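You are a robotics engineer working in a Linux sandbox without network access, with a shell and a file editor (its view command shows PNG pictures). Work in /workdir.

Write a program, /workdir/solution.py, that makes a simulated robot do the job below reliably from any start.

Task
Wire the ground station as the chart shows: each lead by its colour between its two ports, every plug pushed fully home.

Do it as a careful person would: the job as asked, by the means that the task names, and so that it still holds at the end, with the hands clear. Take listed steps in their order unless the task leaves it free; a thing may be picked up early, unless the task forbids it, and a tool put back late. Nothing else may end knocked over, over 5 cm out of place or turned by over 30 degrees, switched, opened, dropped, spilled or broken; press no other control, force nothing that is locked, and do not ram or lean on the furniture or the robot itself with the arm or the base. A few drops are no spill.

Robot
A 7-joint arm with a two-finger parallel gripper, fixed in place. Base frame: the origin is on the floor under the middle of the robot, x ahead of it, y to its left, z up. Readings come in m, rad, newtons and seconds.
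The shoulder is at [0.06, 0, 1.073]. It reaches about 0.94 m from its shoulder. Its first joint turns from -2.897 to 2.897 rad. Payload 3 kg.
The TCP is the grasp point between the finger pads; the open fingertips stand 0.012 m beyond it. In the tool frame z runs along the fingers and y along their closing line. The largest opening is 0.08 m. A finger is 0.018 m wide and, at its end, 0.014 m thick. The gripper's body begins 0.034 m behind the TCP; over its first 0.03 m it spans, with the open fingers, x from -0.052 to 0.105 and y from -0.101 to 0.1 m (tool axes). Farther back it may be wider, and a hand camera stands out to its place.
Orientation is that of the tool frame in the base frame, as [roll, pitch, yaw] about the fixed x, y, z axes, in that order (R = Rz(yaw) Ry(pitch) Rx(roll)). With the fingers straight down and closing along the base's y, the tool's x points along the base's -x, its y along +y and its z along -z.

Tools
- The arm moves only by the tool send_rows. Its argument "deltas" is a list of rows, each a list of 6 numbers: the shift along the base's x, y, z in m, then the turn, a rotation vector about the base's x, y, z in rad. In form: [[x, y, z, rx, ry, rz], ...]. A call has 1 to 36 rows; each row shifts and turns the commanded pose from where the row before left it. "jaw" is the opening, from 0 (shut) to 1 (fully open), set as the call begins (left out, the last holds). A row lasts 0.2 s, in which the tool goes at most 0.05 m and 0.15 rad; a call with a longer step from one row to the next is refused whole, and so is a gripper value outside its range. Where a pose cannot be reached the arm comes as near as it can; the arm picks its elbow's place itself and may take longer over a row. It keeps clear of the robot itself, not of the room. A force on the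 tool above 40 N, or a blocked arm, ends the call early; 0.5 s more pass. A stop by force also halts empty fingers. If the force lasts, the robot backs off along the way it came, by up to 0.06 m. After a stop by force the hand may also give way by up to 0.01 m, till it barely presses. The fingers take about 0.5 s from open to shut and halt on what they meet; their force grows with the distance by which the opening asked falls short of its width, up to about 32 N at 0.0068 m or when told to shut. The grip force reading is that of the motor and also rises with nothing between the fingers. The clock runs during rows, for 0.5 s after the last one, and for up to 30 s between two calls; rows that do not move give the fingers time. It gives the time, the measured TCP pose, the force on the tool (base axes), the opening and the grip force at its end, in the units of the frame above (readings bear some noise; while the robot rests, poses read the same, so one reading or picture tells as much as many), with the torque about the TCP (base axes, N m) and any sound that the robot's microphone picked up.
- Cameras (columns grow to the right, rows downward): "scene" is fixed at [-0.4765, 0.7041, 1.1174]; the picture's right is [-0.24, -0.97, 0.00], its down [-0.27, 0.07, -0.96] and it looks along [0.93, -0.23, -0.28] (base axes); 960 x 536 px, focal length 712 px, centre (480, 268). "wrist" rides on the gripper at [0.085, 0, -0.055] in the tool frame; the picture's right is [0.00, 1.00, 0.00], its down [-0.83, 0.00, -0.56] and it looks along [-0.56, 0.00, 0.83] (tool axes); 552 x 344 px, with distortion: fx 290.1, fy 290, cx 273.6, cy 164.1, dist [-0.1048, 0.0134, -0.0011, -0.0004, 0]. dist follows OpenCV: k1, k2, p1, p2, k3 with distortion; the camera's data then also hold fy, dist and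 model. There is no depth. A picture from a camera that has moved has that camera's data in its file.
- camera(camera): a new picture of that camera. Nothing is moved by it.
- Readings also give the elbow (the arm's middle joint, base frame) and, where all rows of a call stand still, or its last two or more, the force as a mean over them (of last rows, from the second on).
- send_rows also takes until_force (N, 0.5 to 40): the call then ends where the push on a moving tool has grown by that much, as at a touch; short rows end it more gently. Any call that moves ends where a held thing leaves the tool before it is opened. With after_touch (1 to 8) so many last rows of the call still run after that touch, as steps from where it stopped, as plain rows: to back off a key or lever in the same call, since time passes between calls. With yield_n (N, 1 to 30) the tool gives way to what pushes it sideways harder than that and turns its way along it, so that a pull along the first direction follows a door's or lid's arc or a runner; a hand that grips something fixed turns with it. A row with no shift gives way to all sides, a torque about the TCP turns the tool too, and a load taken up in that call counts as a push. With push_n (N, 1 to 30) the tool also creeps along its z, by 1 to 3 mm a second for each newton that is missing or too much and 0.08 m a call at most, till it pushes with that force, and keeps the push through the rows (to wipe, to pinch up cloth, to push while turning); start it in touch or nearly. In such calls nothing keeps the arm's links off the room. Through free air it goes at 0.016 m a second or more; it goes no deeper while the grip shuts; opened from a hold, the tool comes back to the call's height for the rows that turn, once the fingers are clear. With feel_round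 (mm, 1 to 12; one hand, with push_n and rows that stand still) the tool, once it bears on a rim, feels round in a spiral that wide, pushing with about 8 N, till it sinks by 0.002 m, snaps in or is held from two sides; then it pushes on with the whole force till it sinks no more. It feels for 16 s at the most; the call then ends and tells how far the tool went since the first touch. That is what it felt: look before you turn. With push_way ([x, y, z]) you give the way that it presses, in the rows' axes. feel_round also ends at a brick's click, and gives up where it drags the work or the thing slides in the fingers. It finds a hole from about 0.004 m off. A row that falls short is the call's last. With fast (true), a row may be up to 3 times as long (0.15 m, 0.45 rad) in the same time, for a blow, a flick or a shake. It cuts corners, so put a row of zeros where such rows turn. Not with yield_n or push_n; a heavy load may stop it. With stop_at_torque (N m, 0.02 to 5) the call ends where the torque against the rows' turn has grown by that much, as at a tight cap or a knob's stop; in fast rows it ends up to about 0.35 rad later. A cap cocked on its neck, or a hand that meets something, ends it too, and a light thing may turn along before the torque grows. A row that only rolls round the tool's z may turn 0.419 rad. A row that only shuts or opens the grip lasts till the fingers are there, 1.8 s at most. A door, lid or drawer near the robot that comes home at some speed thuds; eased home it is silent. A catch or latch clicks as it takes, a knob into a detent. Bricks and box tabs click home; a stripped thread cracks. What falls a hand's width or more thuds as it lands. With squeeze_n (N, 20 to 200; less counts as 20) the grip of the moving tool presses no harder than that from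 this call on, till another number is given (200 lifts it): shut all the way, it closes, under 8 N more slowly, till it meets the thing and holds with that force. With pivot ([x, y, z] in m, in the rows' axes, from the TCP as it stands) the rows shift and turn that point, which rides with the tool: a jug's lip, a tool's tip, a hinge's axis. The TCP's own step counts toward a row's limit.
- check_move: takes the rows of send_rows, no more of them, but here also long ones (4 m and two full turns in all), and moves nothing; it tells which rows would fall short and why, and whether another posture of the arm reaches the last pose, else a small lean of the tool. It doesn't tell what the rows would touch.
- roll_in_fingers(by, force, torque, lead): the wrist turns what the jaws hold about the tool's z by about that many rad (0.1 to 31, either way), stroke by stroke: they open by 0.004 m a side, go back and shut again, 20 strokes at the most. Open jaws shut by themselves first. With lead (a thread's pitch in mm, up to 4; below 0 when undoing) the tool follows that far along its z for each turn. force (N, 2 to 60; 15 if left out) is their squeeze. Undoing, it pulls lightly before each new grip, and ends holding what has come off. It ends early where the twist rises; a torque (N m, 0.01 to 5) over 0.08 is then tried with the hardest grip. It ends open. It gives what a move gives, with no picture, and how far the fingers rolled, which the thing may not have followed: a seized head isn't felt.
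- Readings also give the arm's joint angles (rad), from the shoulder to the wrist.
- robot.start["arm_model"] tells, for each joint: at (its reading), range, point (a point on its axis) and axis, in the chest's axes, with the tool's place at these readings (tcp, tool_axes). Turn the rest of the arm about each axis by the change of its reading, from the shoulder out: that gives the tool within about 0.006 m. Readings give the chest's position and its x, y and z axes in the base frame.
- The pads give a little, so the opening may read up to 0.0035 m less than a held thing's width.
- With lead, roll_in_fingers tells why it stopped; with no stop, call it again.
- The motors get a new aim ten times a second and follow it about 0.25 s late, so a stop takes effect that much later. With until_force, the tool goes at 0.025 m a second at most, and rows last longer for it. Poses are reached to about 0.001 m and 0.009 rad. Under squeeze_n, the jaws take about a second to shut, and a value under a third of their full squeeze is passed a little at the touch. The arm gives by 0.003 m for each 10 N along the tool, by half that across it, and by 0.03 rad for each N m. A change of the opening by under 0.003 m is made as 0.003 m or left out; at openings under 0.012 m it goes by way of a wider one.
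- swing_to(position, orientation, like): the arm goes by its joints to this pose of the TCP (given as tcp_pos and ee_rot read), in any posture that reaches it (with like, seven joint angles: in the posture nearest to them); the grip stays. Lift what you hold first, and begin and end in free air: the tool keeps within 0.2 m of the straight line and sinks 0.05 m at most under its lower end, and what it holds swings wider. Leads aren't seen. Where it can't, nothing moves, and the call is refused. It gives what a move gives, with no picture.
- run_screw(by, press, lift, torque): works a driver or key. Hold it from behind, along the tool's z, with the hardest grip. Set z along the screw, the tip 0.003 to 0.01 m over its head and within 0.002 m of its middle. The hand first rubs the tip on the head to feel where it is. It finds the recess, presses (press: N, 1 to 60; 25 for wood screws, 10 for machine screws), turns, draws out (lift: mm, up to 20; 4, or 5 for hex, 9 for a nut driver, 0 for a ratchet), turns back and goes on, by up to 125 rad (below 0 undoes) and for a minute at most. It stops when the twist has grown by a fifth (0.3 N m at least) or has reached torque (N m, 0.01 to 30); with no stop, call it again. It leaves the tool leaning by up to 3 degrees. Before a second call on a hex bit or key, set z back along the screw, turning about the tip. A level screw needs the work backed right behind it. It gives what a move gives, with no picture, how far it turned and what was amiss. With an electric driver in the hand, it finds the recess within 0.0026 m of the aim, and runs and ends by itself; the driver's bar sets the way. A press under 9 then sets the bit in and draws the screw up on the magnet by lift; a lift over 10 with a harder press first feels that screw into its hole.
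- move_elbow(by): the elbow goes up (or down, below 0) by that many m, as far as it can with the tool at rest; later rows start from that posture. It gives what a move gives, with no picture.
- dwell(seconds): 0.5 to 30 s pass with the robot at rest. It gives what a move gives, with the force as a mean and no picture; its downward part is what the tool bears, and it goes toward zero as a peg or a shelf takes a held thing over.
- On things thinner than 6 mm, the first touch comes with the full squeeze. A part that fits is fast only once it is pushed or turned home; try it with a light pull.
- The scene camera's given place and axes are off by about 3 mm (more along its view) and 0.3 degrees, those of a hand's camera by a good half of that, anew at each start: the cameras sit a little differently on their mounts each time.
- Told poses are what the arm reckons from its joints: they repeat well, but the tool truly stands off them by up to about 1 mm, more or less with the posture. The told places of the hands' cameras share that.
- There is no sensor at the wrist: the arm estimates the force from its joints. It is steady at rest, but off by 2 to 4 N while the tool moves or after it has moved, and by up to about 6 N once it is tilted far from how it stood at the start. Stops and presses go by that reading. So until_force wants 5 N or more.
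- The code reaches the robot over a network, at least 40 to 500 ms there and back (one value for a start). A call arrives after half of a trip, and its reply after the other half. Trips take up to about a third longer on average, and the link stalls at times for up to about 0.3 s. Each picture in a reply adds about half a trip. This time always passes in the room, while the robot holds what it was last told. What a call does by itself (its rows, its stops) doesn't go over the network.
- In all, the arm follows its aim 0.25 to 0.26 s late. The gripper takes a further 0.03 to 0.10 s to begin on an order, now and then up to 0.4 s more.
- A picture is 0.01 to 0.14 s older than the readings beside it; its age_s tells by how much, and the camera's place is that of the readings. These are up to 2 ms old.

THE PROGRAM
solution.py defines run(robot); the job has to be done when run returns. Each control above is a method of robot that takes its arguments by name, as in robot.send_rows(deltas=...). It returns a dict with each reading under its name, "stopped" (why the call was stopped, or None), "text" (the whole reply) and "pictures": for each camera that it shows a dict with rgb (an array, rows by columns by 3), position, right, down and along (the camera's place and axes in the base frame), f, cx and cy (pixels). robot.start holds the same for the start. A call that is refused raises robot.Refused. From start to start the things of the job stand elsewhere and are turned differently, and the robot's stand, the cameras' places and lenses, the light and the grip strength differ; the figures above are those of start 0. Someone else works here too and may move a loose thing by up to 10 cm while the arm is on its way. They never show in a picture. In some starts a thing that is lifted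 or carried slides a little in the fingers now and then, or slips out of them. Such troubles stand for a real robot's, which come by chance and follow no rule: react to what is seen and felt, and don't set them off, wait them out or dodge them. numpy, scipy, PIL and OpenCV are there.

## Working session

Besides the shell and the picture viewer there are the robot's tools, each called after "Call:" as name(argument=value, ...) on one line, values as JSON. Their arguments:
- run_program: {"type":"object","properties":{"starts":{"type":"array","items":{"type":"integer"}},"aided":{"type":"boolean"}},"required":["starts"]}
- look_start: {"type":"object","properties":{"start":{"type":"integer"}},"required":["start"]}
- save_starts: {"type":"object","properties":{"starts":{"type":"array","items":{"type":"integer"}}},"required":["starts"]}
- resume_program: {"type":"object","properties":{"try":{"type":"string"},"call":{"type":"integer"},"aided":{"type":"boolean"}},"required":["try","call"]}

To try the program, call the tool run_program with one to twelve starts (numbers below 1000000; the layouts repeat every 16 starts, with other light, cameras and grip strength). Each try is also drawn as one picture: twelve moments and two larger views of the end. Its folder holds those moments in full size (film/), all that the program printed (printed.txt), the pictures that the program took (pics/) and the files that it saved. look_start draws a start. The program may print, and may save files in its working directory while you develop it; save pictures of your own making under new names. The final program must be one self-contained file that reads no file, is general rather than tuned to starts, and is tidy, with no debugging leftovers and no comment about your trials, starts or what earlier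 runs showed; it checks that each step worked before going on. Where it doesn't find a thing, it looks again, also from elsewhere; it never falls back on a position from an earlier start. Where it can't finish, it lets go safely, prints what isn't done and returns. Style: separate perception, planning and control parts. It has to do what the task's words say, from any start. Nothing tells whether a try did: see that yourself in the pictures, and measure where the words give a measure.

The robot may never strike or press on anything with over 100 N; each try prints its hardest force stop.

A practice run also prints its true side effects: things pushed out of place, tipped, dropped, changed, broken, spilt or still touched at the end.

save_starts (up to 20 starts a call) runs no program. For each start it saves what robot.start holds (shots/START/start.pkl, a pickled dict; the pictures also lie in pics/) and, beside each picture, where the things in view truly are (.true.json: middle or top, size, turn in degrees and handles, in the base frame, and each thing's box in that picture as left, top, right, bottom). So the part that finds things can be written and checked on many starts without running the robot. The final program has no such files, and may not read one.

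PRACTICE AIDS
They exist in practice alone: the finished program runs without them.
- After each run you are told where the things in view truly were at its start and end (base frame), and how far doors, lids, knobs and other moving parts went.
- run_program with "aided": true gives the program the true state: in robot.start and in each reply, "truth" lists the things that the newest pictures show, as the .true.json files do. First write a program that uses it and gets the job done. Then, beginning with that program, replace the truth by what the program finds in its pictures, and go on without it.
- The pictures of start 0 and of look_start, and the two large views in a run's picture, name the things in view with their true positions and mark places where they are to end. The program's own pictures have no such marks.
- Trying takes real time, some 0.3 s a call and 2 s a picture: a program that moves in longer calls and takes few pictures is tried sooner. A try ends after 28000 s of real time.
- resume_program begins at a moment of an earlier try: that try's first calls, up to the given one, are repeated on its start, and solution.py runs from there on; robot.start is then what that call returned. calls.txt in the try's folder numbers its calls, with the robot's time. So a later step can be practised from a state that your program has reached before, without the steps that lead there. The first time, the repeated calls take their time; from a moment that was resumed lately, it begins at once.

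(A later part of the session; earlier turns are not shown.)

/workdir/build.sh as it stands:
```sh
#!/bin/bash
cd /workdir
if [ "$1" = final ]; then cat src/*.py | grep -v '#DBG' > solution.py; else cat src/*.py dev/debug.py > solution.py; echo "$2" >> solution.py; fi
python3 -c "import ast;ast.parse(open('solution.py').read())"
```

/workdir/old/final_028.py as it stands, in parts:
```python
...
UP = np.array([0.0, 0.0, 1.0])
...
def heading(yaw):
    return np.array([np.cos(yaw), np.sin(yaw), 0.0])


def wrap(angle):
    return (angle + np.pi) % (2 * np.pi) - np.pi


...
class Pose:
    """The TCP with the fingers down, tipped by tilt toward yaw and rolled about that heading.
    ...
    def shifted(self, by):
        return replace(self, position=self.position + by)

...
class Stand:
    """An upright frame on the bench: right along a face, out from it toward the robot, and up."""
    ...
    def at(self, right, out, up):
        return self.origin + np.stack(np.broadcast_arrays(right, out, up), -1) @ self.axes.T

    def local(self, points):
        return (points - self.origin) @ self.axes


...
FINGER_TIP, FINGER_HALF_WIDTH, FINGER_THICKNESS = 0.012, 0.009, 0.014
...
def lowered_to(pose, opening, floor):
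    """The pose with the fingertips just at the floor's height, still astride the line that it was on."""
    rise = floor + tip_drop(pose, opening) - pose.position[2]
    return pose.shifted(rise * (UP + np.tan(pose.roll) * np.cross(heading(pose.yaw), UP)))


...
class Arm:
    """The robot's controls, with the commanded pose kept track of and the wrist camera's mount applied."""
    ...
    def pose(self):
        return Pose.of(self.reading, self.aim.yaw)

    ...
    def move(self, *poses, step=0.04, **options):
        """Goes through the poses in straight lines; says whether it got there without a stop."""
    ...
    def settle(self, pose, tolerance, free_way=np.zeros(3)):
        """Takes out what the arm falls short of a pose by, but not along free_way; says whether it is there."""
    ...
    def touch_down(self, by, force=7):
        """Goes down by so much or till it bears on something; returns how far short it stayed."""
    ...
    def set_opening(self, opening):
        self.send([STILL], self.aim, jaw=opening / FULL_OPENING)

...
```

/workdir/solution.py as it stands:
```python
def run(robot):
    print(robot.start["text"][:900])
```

```bash
cd /workdir && ./build.sh final && cmp solution.py old/final_028.py && cmp solution.py runs/029_start239/solution.py && echo restored; cat dev/ed.py; cat dev/brief.sh; ls dev; grep -h "MISS" -B8 runs/0[12][3-7]_start*/log.txt | grep -E "grasp|until_force|MISS" | cut -c1-170 | tail -40
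```

```text
restored
def sub(path,a,b,count=1):
    s=open(path).read(); assert s.count(a)>=1,(path,a[:60]); open(path,'w').write(s.replace(a,b,count))
def between(path,start,end,new):
    s=open(path).read(); i=s.index(start); j=s.index(end,i) if end else len(s); open(path,'w').write(s[:i]+new+s[j:])
A,B,C,D,E,F,G=['/workdir/src/'+n+'.py' for n in 'a_base b_station c_chart d_leads e_plan f_arm g_job'.split()]
#!/bin/bash
# one line per step
python3 - "$@" <<'PY'
import sys,re
for run in sys.argv[1:]:
    print('#',run); cur=''
    for l in open(f'/workdir/runs/{run}/log.txt'):
        l=l.strip()
        if l.startswith('=='): print(cur); cur='m'+l.split()[2]+f' {l.count("(")}/{l.split()[3]}'; hand=False
        elif l.startswith('choices'):
            m=re.search(r"\('(\w+)', (-?\d+), (\w+), ([\d.]+), ([\d.]+)\)",l); cur+=' '+(f'{m[1]}@{m[2]}>{m[3]} c{m[5]}' if m else 'none')
        elif l.startswith('grasp') and 'cord' in l: cur+=' CORD'
        elif l.startswith('hold'):
            m=re.search(r'err (r\S+ o\S+ u\S+) yaw(\S+) pitch(\S+) true tilt(\d+)',l)
            if m: cur+=f' [{m[1]} dp{abs(float(m[3]))-(90-int(m[4])):.0f}]'
        elif l.startswith('seen'): cur+=' '+l
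        elif l.startswith('send'):
            if 'feel_round' in l: cur+=' feel'
            elif 'push_n' in l: cur+=' p'+re.search(r"'push_n': (\d+)",l)[1]
            if 'snap' in l: cur+='*'
            if 'thud' in l: cur+=' THUD'
            if ' pop' in l: cur+=' POP'
            if 'SHORT' in l: cur+=' SHORT'
            if 'stopped' in l and 'push_n' not in l and "'until_force': 7" not in l: cur+=' STOP('+l.split('stopped')[1][10:40]+')'
        elif l.startswith('done'): cur+=' '+('OK' if 'True' in l else 'FAIL')+' g'+str(round(float(l.split()[-1])*1e3,1))
        elif l.startswith('insp'): cur+=' '+l[5:]
        elif l.startswith(('MISS','REFUSED','NOTE','Trace','insp')): cur+=' '+l
    print(cur)
PY
brief.sh
closeups.py
collect.py
debug.py
ed.py
elb.py
force.py
geo.py
ins.py
jams.py
lib.py
load.py
mont.py
odd.sh
pick.py
ports0.npy
rock.py
rough.npy
runlib.py
shed.py
steps.py
t1.py
t10.py
t11.py
t12.py
t13.py
t2.py
t3.py
t4.py
t5.py
t6.py
t7.py
t8.py
t9.py
 MISS
 grasp 1.1 cord [0.15 0.   0.  ] 0.0123
 send 1 {'until_force': 7} t 928.7 err [ 2.  2. -0.] 0.004 F [-0.1  0.9  1.7] w 0.0159   q [ 0.7  0.7  0.2  1.9 -0.2  0.5  0. ] 
 MISS
 grasp 1.4 cord [0.18 0.   0.  ] 0.0123
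 send 1 {'until_force': 7} t 957.6 err [ 1.8  2.1 -0.9] 0.008 F [0.5 1.2 2.4] w 0.0159   q [ 0.6  0.7  0.2  2.  -0.3  0.5  0. ] 
 MISS
 grasp 2.04  [3.17 0.07 0.  ] 0.0176
 send 1 {'until_force': 7} t 1215.1 err [0.1 0.9 0.3] 0.013 F [0.  2.5 2. ] w 0.0226   q [ 0.5  0.6  0.2  2.3 -0.3  0.4 -3. ] 
 MISS
 grasp 1.05 [-0.   0.2  0. ] 0.0185
 send 1 {'until_force': 7} t 210.4 err [0.9 0.  5.9] 0.003 F [-1.8 -1.8  0.3] w 0.0229  stopped in row 1: the force on the tool changed by as much as was asked; the comma
 send 1 {'until_force': 7} t 211.6 err [0.9 0.1 5.7] 0.003 F [-1.4 -0.9  1.7] w 0.0229  stopped in row 1: the force on the tool changed by as much as was asked; the comma
 send 1 {'until_force': 7} t 212.7 err [ 1.2 -0.5  5.5] 0.003 F [0.7 0.3 0.9] w 0.0229  stopped in row 1: the force on the tool changed by as much as was asked; the comma
 MISS
 grasp 2.71 [-0.02  0.2   0.  ] 0.0185
 send 1 {'until_force': 7} t 314.8 err [1.5 0.5 5.6] 0.009 F [-2.5 -2.4  1.1] w 0.0229  stopped in row 1: the force on the tool changed by as much as was asked; the comma
 send 1 {'until_force': 7} t 315.9 err [1.3 0.6 5.6] 0.003 F [-1.3 -1.4  1.4] w 0.0229  stopped in row 1: the force on the tool changed by as much as was asked; the comma
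 send 1 {'until_force': 7} t 317.1 err [0.7 0.8 5.5] 0.003 F [-1.3 -1.3 -0.1] w 0.0229  stopped in row 1: the force on the tool changed by as much as was asked; the comma
 MISS
 grasp 1.96 [1.63 0.28 0.  ] 0.019
 send 1 {'until_force': 7} t 844.2 err [-0.7  1.1  7.6] 0.004 F [-0.3 -0.1  0.8] w 0.0228  stopped in row 1: the force on the tool changed by as much as was asked; the co
 send 1 {'until_force': 7} t 845.3 err [-0.5  0.8  7.5] 0.008 F [-0.2  0.2  1.2] w 0.0231  stopped in row 1: the force on the tool changed by as much as was asked; the co
 send 1 {'until_force': 7} t 846.4 err [-0.4  0.9  7.6] 0.007 F [-0.1 -0.3  2. ] w 0.0228  stopped in row 1: the force on the tool changed by as much as was asked; the co
 MISS
 grasp 2.76 [1.   0.32 0.  ] 0.0192
 send 1 {'until_force': 7} t 869.6 err [-1.  -1.6  8.1] 0.007 F [0.7 0.2 1.3] w 0.0225  stopped in row 1: the force on the tool changed by as much as was asked; the comma
 send 1 {'until_force': 7} t 870.7 err [-0.7 -1.2  7.7] 0.007 F [0.6 0.2 1.7] w 0.0225  stopped in row 1: the force on the tool changed by as much as was asked; the comma
 send 1 {'until_force': 7} t 872.1 err [-0.6 -1.4  7.9] 0.007 F [ 1.2 -0.6  2.7] w 0.0225  stopped in row 1: the force on the tool changed by as much as was asked; the co
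 MISS
 grasp 2.61 [-0.04  0.2   0.  ] 0.0185
 send 1 {'until_force': 7} t 304.9 err [ 1.2 -0.9  5.8] 0.011 F [-0.5 -1.7  1. ] w 0.0229  stopped in row 1: the force on the tool changed by as much as was asked; the co
 send 1 {'until_force': 7} t 306.1 err [ 1.1 -0.6  5.7] 0.003 F [-0.8 -0.8 -0.6] w 0.0229  stopped in row 1: the force on the tool changed by as much as was asked; the co
 send 1 {'until_force': 7} t 307.3 err [ 1.  -0.4  5.7] 0.003 F [-0.4 -1.  -0.6] w 0.0229  stopped in row 1: the force on the tool changed by as much as was asked; the co
 MISS
 grasp 2.3 [-0.86  0.32  0.  ] 0.0192
 send 1 {'until_force': 7} t 136.2 err [-0.7  0.5  7.1] 0.008 F [0.6 0.8 1.4] w 0.026  stopped in row 1: the force on the tool changed by as much as was asked; the comman
 send 1 {'until_force': 7} t 137.5 err [-0.5  0.7  6.8] 0.007 F [0.4 0.3 1.2] w 0.026  stopped in row 1: the force on the tool changed by as much as was asked; the comman
 send 1 {'until_force': 7} t 138.7 err [-0.5  0.6  6.8] 0.008 F [ 0.5 -0.7  2.1] w 0.026  stopped in row 1: the force on the tool changed by as much as was asked; the com
 MISS
```

```bash
cd /workdir && cat > dev/slide.py <<'E'

def run(robot):
    arm=Arm(robot)
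    def plugs(colour):
        r=robot.camera(camera='wrist')
        return [t for t in r['truth'] if t['name']==colour+' plug']
    def show(tag):
        print(tag,[(c[0],np.round(t['centre'],4).tolist(),t['yaw'],t['tilt']) for c in('white','green') for t in plugs(c)])
    show('before')
    for colour,pick,side,tilt in (('white',0,1,0.0),('green',1,-1,0.0),('white',1,-1,0.0)):
        ts=sorted(plugs(colour),key=lambda t:t['centre'][0]-t['centre'][1])
        c=np.array(ts[pick]['centre']); yaw=np.pi/4
        left=np.cross(UP,heading(yaw))*side
        top=Pose(c+0.009*left+(0.0065+FINGER_TIP)*UP,yaw,tilt)
        arm.move(top.shifted(0.06*UP),jaw=0)
        arm.move(top.shifted(0.02*UP)); arm.settle(top.shifted(0.02*UP),0.001)
        short=arm.touch_down(0.025,force=5)
        print('touch',round(short,4),arm.force,arm.pose.position-top.position)
        ok=arm.move(arm.aim.shifted(0.02*left),step=0.004)
        print('slid',ok,arm.force,arm.pose.position-top.position)
        arm.move(arm.aim.shifted(0.08*UP))
        arm.set_opening(0.06)
        show('after')
E
cat old/final_028.py dev/slide.py > solution.py
```

```text
(no output)
```

Call:
resume_program(try="029_start235", call=115, aided=true)

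```text
start 235: the program ran to its end; ended at 271 s after 37 calls; force stops 0; side effects: none; picture: runs/032_start235/film.png
truly, at the start (base frame, m): red lead middle [0.137, 0.588, 0.743]; red plug middle [0.208, 0.689, 0.746], turned -49.0 degrees; red plug middle [0.247, 0.644, 0.746], turned -49.0 degrees; white lead middle [0.337, 0.478, 0.743]; white plug middle [0.402, 0.585, 0.746], turned -45.0 degrees; white plug middle [0.445, 0.543, 0.746], turned -45.0 degrees; green lead middle [0.352, 0.448, 0.743]; green plug middle [0.415, 0.554, 0.746], turned -45.0 degrees; green plug middle [0.457, 0.511, 0.746], turned -46.0 degrees; yellow lead middle [0.371, 0.335, 0.743]; yellow plug middle [0.422, 0.45, 0.746], turned -38.0 degrees; yellow plug middle [0.469, 0.413, 0.746], turned -38.0 degrees; blue lead middle [0.498, 0.382, 0.743]; blue plug middle [0.538, 0.501, 0.746], turned -38.0 degrees; blue plug middle [0.585, 0.464, 0.746], turned -38.0 degrees
truly, at the end (base frame, m): white lead middle [0.337, 0.478, 0.743]; white plug middle [0.401, 0.587, 0.746], turned -45.0 degrees; white plug middle [0.446, 0.542, 0.746], turned -46.0 degrees; green lead middle [0.352, 0.447, 0.743]; green plug middle [0.415, 0.554, 0.746], turned -45.0 degrees; green plug middle [0.459, 0.509, 0.746], turned -46.0 degrees; yellow lead middle [0.371, 0.335, 0.743]; yellow plug middle [0.422, 0.45, 0.746], turned -38.0 degrees; yellow plug middle [0.469, 0.413, 0.746], turned -38.0 degrees; blue lead middle [0.483, 0.248, 0.743]; blue plug middle [0.514, 0.378, 0.746], turned -28.0 degrees; blue plug middle [0.557, 0.33, 0.747], turned -32.0 degrees; wiring chart middle [0.65, 0.798, 0.963], turned -44.0 degrees
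before [('w', [0.402, 0.585, 0.746], -45.0, 90), ('w', [0.445, 0.543, 0.746], -45.0, 90), ('g', [0.415, 0.554, 0.746], -45.0, 90), ('g', [0.457, 0.511, 0.746], -46.0, 90)]
touch 0.0062 [0.4 0.6 1.6] [ 0.00036396 -0.00046396  0.001     ]
slid True [-0.5 -2.4  1.1] [-0.01353604  0.01373604  0.0007    ]
after [('w', [0.401, 0.587, 0.746], -45.0, 90), ('w', [0.445, 0.543, 0.746], -45.0, 90), ('g', [0.415, 0.554, 0.746], -45.0, 90), ('g', [0.457, 0.511, 0.746], -46.0, 90)]
touch 0.006 [-0.6 -1.1  2.7] [-6.39610307e-05  3.63961031e-04  1.00000000e-03]
slid True [-0.6  0.3  1.7] [ 0.01483604 -0.01413604  0.0005    ]
after [('w', [0.401, 0.587, 0.746], -45.0, 90), ('w', [0.445, 0.543, 0.746], -45.0, 90), ('g', [0.415, 0.554, 0.746], -45.0, 90), ('g', [0.458, 0.51, 0.746], -46.0, 90)]
touch 0.0056 [ 0.1 -1.2  2.5] [ 0.00083604 -0.00063604  0.0006    ]
slid True [-0.2  0.8  1.3] [ 0.01463604 -0.01513604  0.001     ]
after [('w', [0.401, 0.587, 0.746], -45.0, 90), ('w', [0.446, 0.542, 0.746], -46.0, 90), ('g', [0.415, 0.554, 0.746], -45.0, 90), ('g', [0.459, 0.509, 0.746], -46.0, 90)]
```

```bash
cd /workdir && cp old/final_028.py solution.py; ls runs | tail -2
```

```text
031_start238
032_start235
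```

```bash
cd /workdir && python3 - <<'E'
s=open('dev/slide.py').read()
s=s.replace("        ok=arm.move(arm.aim.shifted(0.02*left),step=0.004)\n",
"""        if colour=='white' and pick==0:
            arm.move(arm.aim.shifted(-0.002*UP)); print('down',arm.force)
            ok=arm.move(arm.aim.shifted(0.02*left),step=0.004)
        elif colour=='green':
            ok=arm.move(arm.aim,arm.aim,arm.aim,arm.aim.shifted(0.025*left),step=0.003,push_n=6)
        else:
            arm.move(arm.aim.shifted(-0.0035*UP)); print('down',arm.force)
            ok=arm.move(arm.aim.shifted(0.02*left),step=0.004)
""")
open('dev/slide.py','w').write(s)
E
cat old/final_028.py dev/slide.py > solution.py
```

```text
(no output)
```

Call:
resume_program(try="029_start235", call=115, aided=true)

```text
start 235: the program ran to its end; ended at 272 s after 37 calls; force stops 0; side effects: none; picture: runs/033_start235/film.png
truly, at the start (base frame, m): red lead middle [0.137, 0.588, 0.743]; red plug middle [0.208, 0.689, 0.746], turned -49.0 degrees; red plug middle [0.247, 0.644, 0.746], turned -49.0 degrees; white lead middle [0.337, 0.478, 0.743]; white plug middle [0.402, 0.585, 0.746], turned -45.0 degrees; white plug middle [0.445, 0.543, 0.746], turned -45.0 degrees; green lead middle [0.352, 0.448, 0.743]; green plug middle [0.415, 0.554, 0.746], turned -45.0 degrees; green plug middle [0.457, 0.511, 0.746], turned -46.0 degrees; yellow lead middle [0.371, 0.335, 0.743]; yellow plug middle [0.422, 0.45, 0.746], turned -38.0 degrees; yellow plug middle [0.469, 0.413, 0.746], turned -38.0 degrees; blue lead middle [0.498, 0.382, 0.743]; blue plug middle [0.538, 0.501, 0.746], turned -38.0 degrees; blue plug middle [0.585, 0.464, 0.746], turned -38.0 degrees
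truly, at the end (base frame, m): white lead middle [0.337, 0.479, 0.743]; white plug middle [0.4, 0.588, 0.746], turned -44.0 degrees; white plug middle [0.447, 0.541, 0.746], turned -47.0 degrees; green lead middle [0.353, 0.447, 0.743]; green plug middle [0.415, 0.554, 0.746], turned -45.0 degrees; green plug middle [0.461, 0.508, 0.746], turned -46.0 degrees; yellow lead middle [0.371, 0.335, 0.743]; yellow plug middle [0.422, 0.45, 0.746], turned -38.0 degrees; yellow plug middle [0.469, 0.413, 0.746], turned -38.0 degrees; blue lead middle [0.483, 0.248, 0.743]; blue plug middle [0.514, 0.378, 0.746], turned -28.0 degrees; blue plug middle [0.557, 0.33, 0.747], turned -32.0 degrees; wiring chart middle [0.65, 0.798, 0.963], turned -44.0 degrees
before [('w', [0.402, 0.585, 0.746], -45.0, 90), ('w', [0.445, 0.543, 0.746], -45.0, 90), ('g', [0.415, 0.554, 0.746], -45.0, 90), ('g', [0.457, 0.511, 0.746], -46.0, 90)]
touch 0.0058 [-0.5 -0.7  2.7] [-1.36038969e-04 -6.39610307e-05  8.00000000e-04]
down [-1.4 -1.9  5.7]
slid True [ 1.2 -1.   2. ] [-0.01473604  0.01383604 -0.0011    ]
after [('w', [0.4, 0.588, 0.746], -44.0, 90), ('w', [0.445, 0.543, 0.746], -45.0, 90), ('g', [0.415, 0.554, 0.746], -45.0, 90), ('g', [0.457, 0.511, 0.746], -46.0, 90)]
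touch 0.0058 [-0.4 -1.4  3.4] [-0.00026396  0.00016396  0.0008    ]
slid True [-0.2  0.5  1.9] [ 0.01773604 -0.01793604 -0.002     ]
after [('w', [0.4, 0.588, 0.746], -44.0, 90), ('w', [0.445, 0.543, 0.746], -45.0, 90), ('g', [0.415, 0.554, 0.746], -45.0, 90), ('g', [0.459, 0.509, 0.746], -45.0, 90)]
touch 0.006 [ 1.1 -1.2  0.9] [-0.00016396 -0.00023604  0.001     ]
down [-0.8 -4.2  8.3]
slid True [-5.3  1.6  8.3] [ 0.01213604 -0.01103604  0.001     ]
after [('w', [0.4, 0.588, 0.746], -44.0, 90), ('w', [0.447, 0.541, 0.746], -47.0, 90), ('g', [0.415, 0.554, 0.746], -45.0, 90), ('g', [0.461, 0.508, 0.746], -46.0, 90)]
```

```bash
cd /workdir && cp old/final_028.py solution.py
```

```text
(no output)
```

```bash
cd /workdir && cmp solution.py old/final_028.py && python3 - <<'E'
import glob,re,numpy as np
def pts(p):
    c,s,o,y=p; y=np.radians(y); f=np.array([-np.sin(y),-np.cos(y)]); l=np.array([-np.cos(y),np.sin(y)])
    pin=13 if c in 'wy' else 9
    P=[(x,k*6.5) for x in np.arange(-14,14.1,2) for k in(-1,0,1)]+[(x,k*3.7) for x in np.arange(-25,-14,2) for k in (-1,1)]+[(x,k*2.5) for x in np.arange(14,14+pin+.1,2) for k in (-1,1)]
    return np.array([s,o])+np.array(P)@np.array([f,l]),f,l
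def room(p,others):
    _,f,l=pts(p)
    if not others: return 99
    Q=np.vstack([pts(q)[0] for q in others])-p[1:3]
    best=0
    for back in (2,8,-4,-9):
        x,y=Q@f+back,abs(Q@l)
        m=abs(x)<10
        best=max(best,y[m].min() if m.any() else 99)
    return best   # free half-width; a grasp needs 25.5
n=0;stat=[]
for fn in sorted(glob.glob('runs/0*_start*/log.txt')):
    run=fn.split('/')[1]
    if int(run[:3])<13: continue
    n+=1;out=[]
    for l in open(fn):
        if l.startswith('== map'):
            P=[(m[0],float(m[1]),float(m[2]),float(m[3])) for m in re.findall(r'(\w)\((-?\d+),(-?\d+) y(-?\d+)',l)]
            R=[room(p,[q for q in P if q is not p]) for p in P]
            for c in 'rgbyw':
                r=[x for p,x in zip(P,R) if p[0]==c]
                if r and max(r)<26.5: out.append(f"m{l.split()[2]}{c}{[round(x) for x in r]}")
    if out: print(run,' '.join(out[:9]))
print(n,'runs')
E
```

```text
013_start124 m18w[0, 1] m19w[0, 0] m26w[0, 0]
015_start139 m0g[25, 23] m0w[23, 24] m1g[25, 22] m1w[23, 24] m2g[22, 25] m2w[22, 24] m3g[22, 25] m3w[22, 24] m4g[22, 25]
015_start142 m1w[24, 24]
016_start144 m14w[25, 21]
016_start148 m13w[12, 14]
016_start149 m15w[24, 19] m16w[19, 24] m17w[19, 23]
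023_start187 m0g[22, 25] m0w[23, 26] m1g[22, 25] m1w[24, 23] m2g[23, 25] m2w[23, 24] m3g[23, 24] m3w[23, 24] m4g[17, 18]
023_start190 m1w[26, 25]
50 runs
```

```bash
cd /workdir && cat > dev/plough.py <<'E'

def run(robot):
    arm=Arm(robot)
    row=Stand(np.array([0.402,0.585,0.74]),np.pi/4)
    def plugs():
        r=robot.camera(camera='wrist')
        out={}
        for c in('white','green'):
            ts=[t for t in r['truth'] if t['name']==c+' plug']
            for k,t in enumerate(sorted(ts,key=lambda t:t['centre'][0]-t['centre'][1])):
                yaw=np.radians(t['yaw']+90); 
                out[c[0]+str(k)]=(np.array(t['centre']),yaw)
        return out
    def look(tag):
        arm.move(replace(arm.aim,position=np.append(arm.aim.position[:2],0.86)))
        arm.move(Pose(row.at(0.045,0.03,0.14),row.yaw,0.0),jaw=1)
        P=plugs()
        print(tag,{k:((row.local(c)*1e3).round().astype(int).tolist(),round(np.degrees(wrap(y-row.yaw)))) for k,(c,y) in P.items()})
        return P
    def squeeze(a,b,d):
        pose=lowered_to(Pose((a[0]+b[0])/2,row.yaw,0.2),0.05,0.7415)
        arm.move(pose.shifted(0.04*UP),jaw=0.052/0.08); arm.touch_down(0.04)
        arm.set_opening(d+0.013); arm.set_opening(0.05)
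    def plough(p,run_in,rise):
        c,yaw=p
        pose=lowered_to(Pose(c-0.002*heading(yaw),yaw,0.2),0.023,0.74+rise)
        above=pose.shifted(run_in*heading(yaw)+0.035*UP)
        arm.move(above.shifted(0.03*UP),jaw=0.023/0.08); arm.move(above); arm.settle(above,0.001)
        short=arm.touch_down(0.035)
        ok=arm.move(arm.aim.shifted(-run_in*heading(yaw)),until_force=7)
        f=arm.force
        arm.set_opening(0); w=arm.opening
        print(' plough',run_in,rise,'short',round(short,4),ok,f,'w',w)
        arm.set_opening(0.023)
    P=look('before')
    if D: 
        squeeze(P['w0'],P['g0'],D); P=look('squeezed')
        squeeze(P['w1'],P['g1'],D); P=look('squeezed')
    plough(P['w0'],0.036,0.0015); P=look('front')
    plough(P['g1'],-0.036,0.005); P=look('rear')
E
(cat old/final_028.py dev/plough.py; echo "D=0") > solution.py
```

```text
(no output)
```

Call:
resume_program(try="029_start235", call=115, aided=true)

```text
start 235: the program ran to its end; ended at 263 s after 21 calls; force stops 0; side effects: none; picture: runs/034_start235/film.png
truly, at the start (base frame, m): red lead middle [0.137, 0.588, 0.743]; red plug middle [0.208, 0.689, 0.746], turned -49.0 degrees; red plug middle [0.247, 0.644, 0.746], turned -49.0 degrees; white lead middle [0.337, 0.478, 0.743]; white plug middle [0.402, 0.585, 0.746], turned -45.0 degrees; white plug middle [0.445, 0.543, 0.746], turned -45.0 degrees; green lead middle [0.352, 0.448, 0.743]; green plug middle [0.415, 0.554, 0.746], turned -45.0 degrees; green plug middle [0.457, 0.511, 0.746], turned -46.0 degrees; yellow lead middle [0.371, 0.335, 0.743]; yellow plug middle [0.422, 0.45, 0.746], turned -38.0 degrees; yellow plug middle [0.469, 0.413, 0.746], turned -38.0 degrees;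 blue lead middle [0.498, 0.382, 0.743]; blue plug middle [0.538, 0.501, 0.746], turned -38.0 degrees; blue plug middle [0.585, 0.464, 0.746], turned -38.0 degrees
truly, at the end (base frame, m): white lead middle [0.34, 0.482, 0.743]; white plug middle [0.402, 0.585, 0.746], turned -45.0 degrees; white plug middle [0.45, 0.55, 0.746], turned -45.0 degrees; green lead middle [0.351, 0.445, 0.743]; green plug middle [0.413, 0.55, 0.746], turned -46.0 degrees; green plug middle [0.457, 0.511, 0.746], turned -46.0 degrees; yellow lead middle [0.372, 0.336, 0.743]; yellow plug middle [0.423, 0.451, 0.746], turned -37.0 degrees; yellow plug middle [0.469, 0.413, 0.746], turned -38.0 degrees; blue lead middle [0.483, 0.248, 0.743]; blue plug middle [0.514, 0.378, 0.746], turned -28.0 degrees; blue plug middle [0.557, 0.33, 0.747], turned -32.0 degrees; wiring chart middle [0.65, 0.798, 0.963], turned -44.0 degrees
before {'w0': ([0, 0, 6], 0), 'w1': ([60, -1, 6], 0), 'g0': ([31, 13, 6], 0), 'g1': ([91, 13, 6], -1)}
 plough 0.036 0.0015 short -0.0 True [ 1.  -0.1  1.2] w 0.0122
front {'w0': ([0, 0, 6], 0), 'w1': ([60, -1, 6], 0), 'g0': ([33, 17, 6], -1), 'g1': ([91, 13, 6], -1)}
 plough -0.036 0.005 short 0.0005 True [-0.1 -0.5  1.5] w 0.0119
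rear {'w0': ([0, 0, 6], 0), 'w1': ([59, -9, 6], 0), 'g0': ([33, 17, 6], -1), 'g1': ([91, 13, 6], -1)}
```

```bash
cd /workdir && (cat old/final_028.py dev/plough.py; echo "D=0.021") > solution.py
```

```text
(no output)
```

Call:
resume_program(try="029_start235", call=115, aided=true)

```text
start 235: the program ran to its end; ended at 282 s after 40 calls; force stops 0; side effects: none; picture: runs/035_start235/film.png
truly, at the start (base frame, m): red lead middle [0.137, 0.588, 0.743]; red plug middle [0.208, 0.689, 0.746], turned -49.0 degrees; red plug middle [0.247, 0.644, 0.746], turned -49.0 degrees; white lead middle [0.337, 0.478, 0.743]; white plug middle [0.402, 0.585, 0.746], turned -45.0 degrees; white plug middle [0.445, 0.543, 0.746], turned -45.0 degrees; green lead middle [0.352, 0.448, 0.743]; green plug middle [0.415, 0.554, 0.746], turned -45.0 degrees; green plug middle [0.457, 0.511, 0.746], turned -46.0 degrees; yellow lead middle [0.371, 0.335, 0.743]; yellow plug middle [0.422, 0.45, 0.746], turned -38.0 degrees; yellow plug middle [0.469, 0.413, 0.746], turned -38.0 degrees; blue lead middle [0.498, 0.382, 0.743]; blue plug middle [0.538, 0.501, 0.746], turned -38.0 degrees; blue plug middle [0.585, 0.464, 0.746], turned -38.0 degrees
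truly, at the end (base frame, m): white lead middle [0.337, 0.479, 0.743]; white plug middle [0.404, 0.584, 0.746], turned -47.0 degrees; white plug middle [0.443, 0.545, 0.746], turned -44.0 degrees; green lead middle [0.35, 0.445, 0.743]; green plug middle [0.413, 0.547, 0.746], turned -45.0 degrees; green plug middle [0.457, 0.512, 0.746], turned -45.0 degrees; yellow lead middle [0.372, 0.335, 0.743]; yellow plug middle [0.423, 0.451, 0.746], turned -38.0 degrees; yellow plug middle [0.469, 0.413, 0.746], turned -38.0 degrees; blue lead middle [0.483, 0.248, 0.743]; blue plug middle [0.514, 0.378, 0.746], turned -28.0 degrees; blue plug middle [0.557, 0.33, 0.747], turned -32.0 degrees; wiring chart middle [0.65, 0.798, 0.963], turned -44.0 degrees
before {'w0': ([0, 0, 6], 0), 'w1': ([60, -1, 6], 0), 'g0': ([31, 13, 6], 0), 'g1': ([91, 13, 6], -1)}
squeezed {'w0': ([1, -1, 6], -1), 'w1': ([58, 0, 6], 0), 'g0': ([33, 13, 6], 1), 'g1': ([91, 13, 6], -1)}
squeezed {'w0': ([1, -1, 6], -1), 'w1': ([57, -1, 6], 1), 'g0': ([34, 13, 6], 1), 'g1': ([90, 13, 6], 1)}
 plough 0.036 0.0015 short -0.0 True [ 1.1 -0.6  0.3] w 0.0122
front {'w0': ([2, -1, 6], -2), 'w1': ([57, -1, 6], 1), 'g0': ([35, 19, 6], 0), 'g1': ([90, 13, 6], 1)}
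 plough -0.036 0.005 short 0.0007 True [-1.2 -1.4  0.9] w 0.0122
rear {'w0': ([2, -1, 6], -2), 'w1': ([57, -1, 6], 1), 'g0': ([35, 19, 6], 0), 'g1': ([91, 13, 6], 0)}
```

```bash
cd /workdir && (cat old/final_028.py dev/plough.py; echo "D=0.014") > solution.py
```

```text
(no output)
```

Call:
resume_program(try="029_start235", call=115, aided=true)

```text
start 235: the program ran to its end; ended at 281 s after 39 calls; force stops 0; side effects: none; picture: runs/036_start235/film.png
truly, at the start (base frame, m): red lead middle [0.137, 0.588, 0.743]; red plug middle [0.208, 0.689, 0.746], turned -49.0 degrees; red plug middle [0.247, 0.644, 0.746], turned -49.0 degrees; white lead middle [0.337, 0.478, 0.743]; white plug middle [0.402, 0.585, 0.746], turned -45.0 degrees; white plug middle [0.445, 0.543, 0.746], turned -45.0 degrees; green lead middle [0.352, 0.448, 0.743]; green plug middle [0.415, 0.554, 0.746], turned -45.0 degrees; green plug middle [0.457, 0.511, 0.746], turned -46.0 degrees; yellow lead middle [0.371, 0.335, 0.743]; yellow plug middle [0.422, 0.45, 0.746], turned -38.0 degrees; yellow plug middle [0.469, 0.413, 0.746], turned -38.0 degrees; blue lead middle [0.498, 0.382, 0.743]; blue plug middle [0.538, 0.501, 0.746], turned -38.0 degrees; blue plug middle [0.585, 0.464, 0.746], turned -38.0 degrees
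truly, at the end (base frame, m): white lead middle [0.337, 0.479, 0.743]; white plug middle [0.403, 0.585, 0.746], turned -46.0 degrees; white plug middle [0.445, 0.544, 0.746], turned -45.0 degrees; green lead middle [0.348, 0.442, 0.744]; green plug middle [0.406, 0.546, 0.746], turned -45.0 degrees; green plug middle [0.457, 0.511, 0.746], turned -45.0 degrees; yellow lead middle [0.372, 0.335, 0.743]; yellow plug middle [0.423, 0.45, 0.746], turned -37.0 degrees; yellow plug middle [0.469, 0.413, 0.746], turned -38.0 degrees; blue lead middle [0.483, 0.248, 0.743]; blue plug middle [0.514, 0.378, 0.746], turned -28.0 degrees; blue plug middle [0.557, 0.33, 0.747], turned -32.0 degrees; wiring chart middle [0.65, 0.798, 0.963], turned -44.0 degrees
before {'w0': ([0, 0, 6], 0), 'w1': ([60, -1, 6], 0), 'g0': ([31, 13, 6], 0), 'g1': ([91, 13, 6], -1)}
squeezed {'w0': ([0, 0, 6], 0), 'w1': ([58, 0, 6], 0), 'g0': ([30, 13, 6], 1), 'g1': ([91, 13, 6], -1)}
squeezed {'w0': ([0, 0, 6], 0), 'w1': ([60, -1, 6], 0), 'g0': ([30, 12, 6], 1), 'g1': ([91, 13, 6], 0)}
 plough 0.036 0.0015 short -0.0005 True [2.4 0.8 1.7] w 0.0122
front {'w0': ([1, -1, 6], -1), 'w1': ([60, -1, 6], 0), 'g0': ([30, 25, 6], 0), 'g1': ([91, 13, 6], 0)}
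 plough -0.036 0.005 short 0.0004 True [-0.9 -1.   1.5] w 0.0119
rear {'w0': ([1, -1, 6], -1), 'w1': ([59, -1, 6], 0), 'g0': ([30, 25, 6], 0), 'g1': ([91, 13, 6], 0)}
```

```bash
cd /workdir && cp old/final_028.py solution.py
```

```text
(no output)
```

```bash
cd /workdir && python3 - <<'E'
s=open('dev/plough.py').read()
i=s.index("    P=look('before')")
s=s[:i]+"""    P=look('before')
    for k in range(6):
        gap=row.local(P['w1'][0])[0]-row.local(P['g0'][0])[0]
        if gap<D: break
        plough(P['g1'],-0.036,0.005); arm.set_opening(0)
        arm.move(arm.aim.shifted(0.002*UP+(0.022 if k==0 else 0.008)*row.right),step=0.005); arm.set_opening(0.023)
        P=look('shifted')
    for name,run_in,rise in TESTS:
        plough(P[name],run_in,rise); P=look(name)
"""
open('dev/plough.py','w').write(s)
E
(cat old/final_028.py dev/plough.py; echo "D=0.022; TESTS=[('w1',-0.036,0.005),('w1',0.036,0.0015)]") > solution.py
```

```text
(no output)
```

Call:
resume_program(try="029_start235", call=115, aided=true)

```text
start 235: the program ran to its end; ended at 353 s after 102 calls; force stops 0; side effects: none; picture: runs/037_start235/film.png
truly, at the start (base frame, m): red lead middle [0.137, 0.588, 0.743]; red plug middle [0.208, 0.689, 0.746], turned -49.0 degrees; red plug middle [0.247, 0.644, 0.746], turned -49.0 degrees; white lead middle [0.337, 0.478, 0.743]; white plug middle [0.402, 0.585, 0.746], turned -45.0 degrees; white plug middle [0.445, 0.543, 0.746], turned -45.0 degrees; green lead middle [0.352, 0.448, 0.743]; green plug middle [0.415, 0.554, 0.746], turned -45.0 degrees; green plug middle [0.457, 0.511, 0.746], turned -46.0 degrees; yellow lead middle [0.371, 0.335, 0.743]; yellow plug middle [0.422, 0.45, 0.746],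 turned -38.0 degrees; yellow plug middle [0.469, 0.413, 0.746], turned -38.0 degrees; blue lead middle [0.498, 0.382, 0.743]; blue plug middle [0.538, 0.501, 0.746], turned -38.0 degrees; blue plug middle [0.585, 0.464, 0.746], turned -38.0 degrees
truly, at the end (base frame, m): white lead middle [0.34, 0.482, 0.743]; white plug middle [0.402, 0.585, 0.746], turned -45.0 degrees; white plug middle [0.449, 0.551, 0.746], turned -45.0 degrees; green lead middle [0.362, 0.441, 0.743]; green plug middle [0.41, 0.554, 0.746], turned -45.0 degrees; green plug middle [0.498, 0.472, 0.746], turned -68.0 degrees; yellow lead middle [0.373, 0.334, 0.743]; yellow plug middle [0.439, 0.435, 0.746], turned -50.0 degrees; yellow plug middle [0.469, 0.413, 0.746], turned -38.0 degrees; blue lead middle [0.483, 0.248, 0.743]; blue plug middle [0.514, 0.378, 0.746], turned -28.0 degrees; blue plug middle [0.557, 0.33, 0.747], turned -32.0 degrees; wiring chart middle [0.65, 0.798, 0.963], turned -44.0 degrees
before {'w0': ([0, 0, 6], 0), 'w1': ([60, -1, 6], 0), 'g0': ([31, 13, 6], 0), 'g1': ([91, 13, 6], -1)}
 plough -0.036 0.005 short 0.0008 True [-0.2 -0.7  1. ] w 0.0122
shifted {'w0': ([0, 0, 6], 0), 'w1': ([58, -10, 6], 1), 'g0': ([31, 13, 6], 0), 'g1': ([112, 13, 6], -5)}
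 plough -0.036 0.005 short -0.0001 True [-1.5 -0.5  1.1] w 0.0119
shifted {'w0': ([0, 0, 6], 0), 'w1': ([58, -10, 6], 1), 'g0': ([31, 13, 6], 0), 'g1': ([120, 13, 6], -8)}
 plough -0.036 0.005 short 0.0 True [-0.9 -0.4  0.5] w 0.0119
shifted {'w0': ([0, 0, 6], 0), 'w1': ([58, -10, 6], 1), 'g0': ([31, 13, 6], 0), 'g1': ([127, 12, 6], -12)}
 plough -0.036 0.005 short 0.0004 True [-0.4 -1.1  0.9] w 0.0119
shifted {'w0': ([0, 0, 6], 0), 'w1': ([58, -10, 6], 1), 'g0': ([31, 13, 6], 0), 'g1': ([134, 12, 6], -14)}
 plough -0.036 0.005 short 0.001 True [-2.8 -0.6  1.8] w 0.0119
shifted {'w0': ([0, 0, 6], 0), 'w1': ([58, -10, 6], 1), 'g0': ([31, 13, 6], 0), 'g1': ([141, 12, 6], -18)}
 plough -0.036 0.005 short 0.001 True [-2.1 -1.1  0.9] w 0.0119
shifted {'w0': ([0, 0, 6], 0), 'w1': ([58, -10, 6], 1), 'g0': ([31, 13, 6], 0), 'g1': ([148, 12, 6], -23)}
 plough -0.036 0.005 short 0.0069 False [-0.1 -0.3  1.3] w 0.0
w1 {'w0': ([0, 0, 6], 0), 'w1': ([57, -9, 6], 0), 'g0': ([28, 9, 6], 3), 'g1': ([148, 12, 6], -23)}
 plough 0.036 0.0015 short -0.0012 True [1.8 1.  1.2] w 0.0122
w1 {'w0': ([0, 0, 6], 0), 'w1': ([57, -9, 6], 0), 'g0': ([28, 16, 6], 0), 'g1': ([148, 12, 6], -23)}
```

```bash
cd /workdir && cp old/final_028.py solution.py
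```

```text
(no output)
```

```bash
cd /workdir && python3 - <<'E'
s=open('dev/plough.py').read()
i=s.index("    P=look('before')")
s=s[:i]+"""    P=look('before')
    for name,by in (('g1',0.025),('w1',0.025)):
        plough(P[name],0.036,0.0015); arm.set_opening(0)
        arm.move(arm.aim.shifted(0.002*UP+by*row.right),step=0.005); arm.set_opening(0.023)
        P=look('shifted')
    for d,name,run_in,rise in TESTS:
        squeeze(P['w0'],P['g0'],d); P=look('squeezed')
        plough(P[name],run_in,rise); P=look(name)
"""
open('dev/plough.py','w').write(s)
E
(cat old/final_028.py dev/plough.py; echo "TESTS=[(0.022,'w0',0.036,0.0015),(0.022,'g0',0.05,0.0015),(0.014,'w0',-0.045,0.005),(0.014,'w0',0.045,0.0015),(0.018,'g0',-0.045,0.005)]") > solution.py
```

```text
(no output)
```

Call:
resume_program(try="029_start235", call=115, aided=true)

```text
start 235: the program ran to its end; ended at 374 s after 121 calls; force stops 0; side effects: none; picture: runs/038_start235/film.png
truly, at the start (base frame, m): red lead middle [0.137, 0.588, 0.743]; red plug middle [0.208, 0.689, 0.746], turned -49.0 degrees; red plug middle [0.247, 0.644, 0.746], turned -49.0 degrees; white lead middle [0.337, 0.478, 0.743]; white plug middle [0.402, 0.585, 0.746], turned -45.0 degrees; white plug middle [0.445, 0.543, 0.746], turned -45.0 degrees; green lead middle [0.352, 0.448, 0.743]; green plug middle [0.415, 0.554, 0.746], turned -45.0 degrees; green plug middle [0.457, 0.511, 0.746], turned -46.0 degrees; yellow lead middle [0.371, 0.335, 0.743]; yellow plug middle [0.422, 0.45, 0.746], turned -38.0 degrees; yellow plug middle [0.469, 0.413, 0.746], turned -38.0 degrees; blue lead middle [0.498, 0.382, 0.743]; blue plug middle [0.538, 0.501, 0.746], turned -38.0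 degrees; blue plug middle [0.585, 0.464, 0.746], turned -38.0 degrees
truly, at the end (base frame, m): white lead middle [0.334, 0.46, 0.743]; white plug middle [0.409, 0.582, 0.746], turned -36.0 degrees; white plug middle [0.425, 0.508, 0.746], turned -32.0 degrees; green lead middle [0.352, 0.433, 0.743]; green plug middle [0.398, 0.54, 0.746], turned -48.0 degrees; green plug middle [0.474, 0.494, 0.746], turned -51.0 degrees; yellow lead middle [0.371, 0.334, 0.743]; yellow plug middle [0.429, 0.442, 0.746], turned -46.0 degrees; yellow plug middle [0.469, 0.413, 0.746], turned -38.0 degrees; blue lead middle [0.483, 0.248, 0.743]; blue plug middle [0.514, 0.378, 0.746], turned -28.0 degrees; blue plug middle [0.557, 0.33, 0.747], turned -32.0 degrees; wiring chart middle [0.65, 0.798, 0.963], turned -44.0 degrees
before {'w0': ([0, 0, 6], 0), 'w1': ([60, -1, 6], 0), 'g0': ([31, 13, 6], 0), 'g1': ([91, 13, 6], -1)}
 plough 0.036 0.0015 short -0.0001 True [ 0.9 -0.4  0.9] w 0.0119
shifted {'w0': ([0, 0, 6], 0), 'w1': ([57, 19, 6], 6), 'g0': ([31, 13, 6], 0), 'g1': ([115, 13, 6], -6)}
 plough 0.036 0.0015 short 0.0058 False [ 1.1 -1.8  1. ] w 0.0
shifted {'w0': ([0, 0, 6], 0), 'w1': ([57, 19, 6], 6), 'g0': ([37, 18, 6], 2), 'g1': ([115, 13, 6], -6)}
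squeezed {'w0': ([0, 0, 6], 0), 'w1': ([56, 18, 6], 7), 'g0': ([37, 18, 6], 1), 'g1': ([115, 13, 6], -6)}
 plough 0.036 0.0015 short 0.0001 True [1.9 0.6 1.2] w 0.0122
w0 {'w0': ([0, 0, 6], 0), 'w1': ([56, 18, 6], 7), 'g0': ([37, 18, 6], 1), 'g1': ([115, 13, 6], -6)}
squeezed {'w0': ([0, 0, 6], 0), 'w1': ([55, 17, 6], 7), 'g0': ([38, 18, 6], 0), 'g1': ([115, 13, 6], -6)}
 plough 0.05 0.0015 short 0.0003 True [0.6 1.  0.3] w 0.0122
g0 {'w0': ([0, 0, 6], 0), 'w1': ([69, 41, 6], 17), 'g0': ([38, 18, 6], 0), 'g1': ([115, 13, 6], -6)}
squeezed {'w0': ([13, 1, 6], -1), 'w1': ([70, 40, 6], 17), 'g0': ([27, 18, 6], 2), 'g1': ([115, 13, 6], -6)}
 plough -0.045 0.005 short 0.0009 False [-0.4 -1.   2.2] w 0.0029
w0 {'w0': ([10, 1, 6], 2), 'w1': ([70, 40, 6], 16), 'g0': ([35, 8, 6], -3), 'g1': ([115, 13, 6], -6)}
squeezed {'w0': ([17, 1, 6], 0), 'w1': ([70, 40, 6], 16), 'g0': ([30, 7, 6], 0), 'g1': ([115, 13, 6], -6)}
 plough 0.045 0.0015 short -0.0005 True [ 1.2 -0.2  2.3] w 0.0122
w0 {'w0': ([16, 2, 6], 0), 'w1': ([71, 40, 6], 16), 'g0': ([28, 36, 6], -2), 'g1': ([115, 13, 6], -6)}
squeezed {'w0': ([16, 2, 6], 0), 'w1': ([71, 38, 6], 14), 'g0': ([28, 36, 6], -2), 'g1': ([115, 13, 6], -6)}
 plough -0.045 0.005 short -0.0 True [-0.9 -1.4  1.6] w 0.0119
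g0 {'w0': ([7, -3, 6], 9), 'w1': ([71, 38, 6], 13), 'g0': ([29, 35, 6], -3), 'g1': ([115, 13, 6], -6)}
```

```bash
cd /workdir && cp old/final_028.py solution.py
```

```text
(no output)
```

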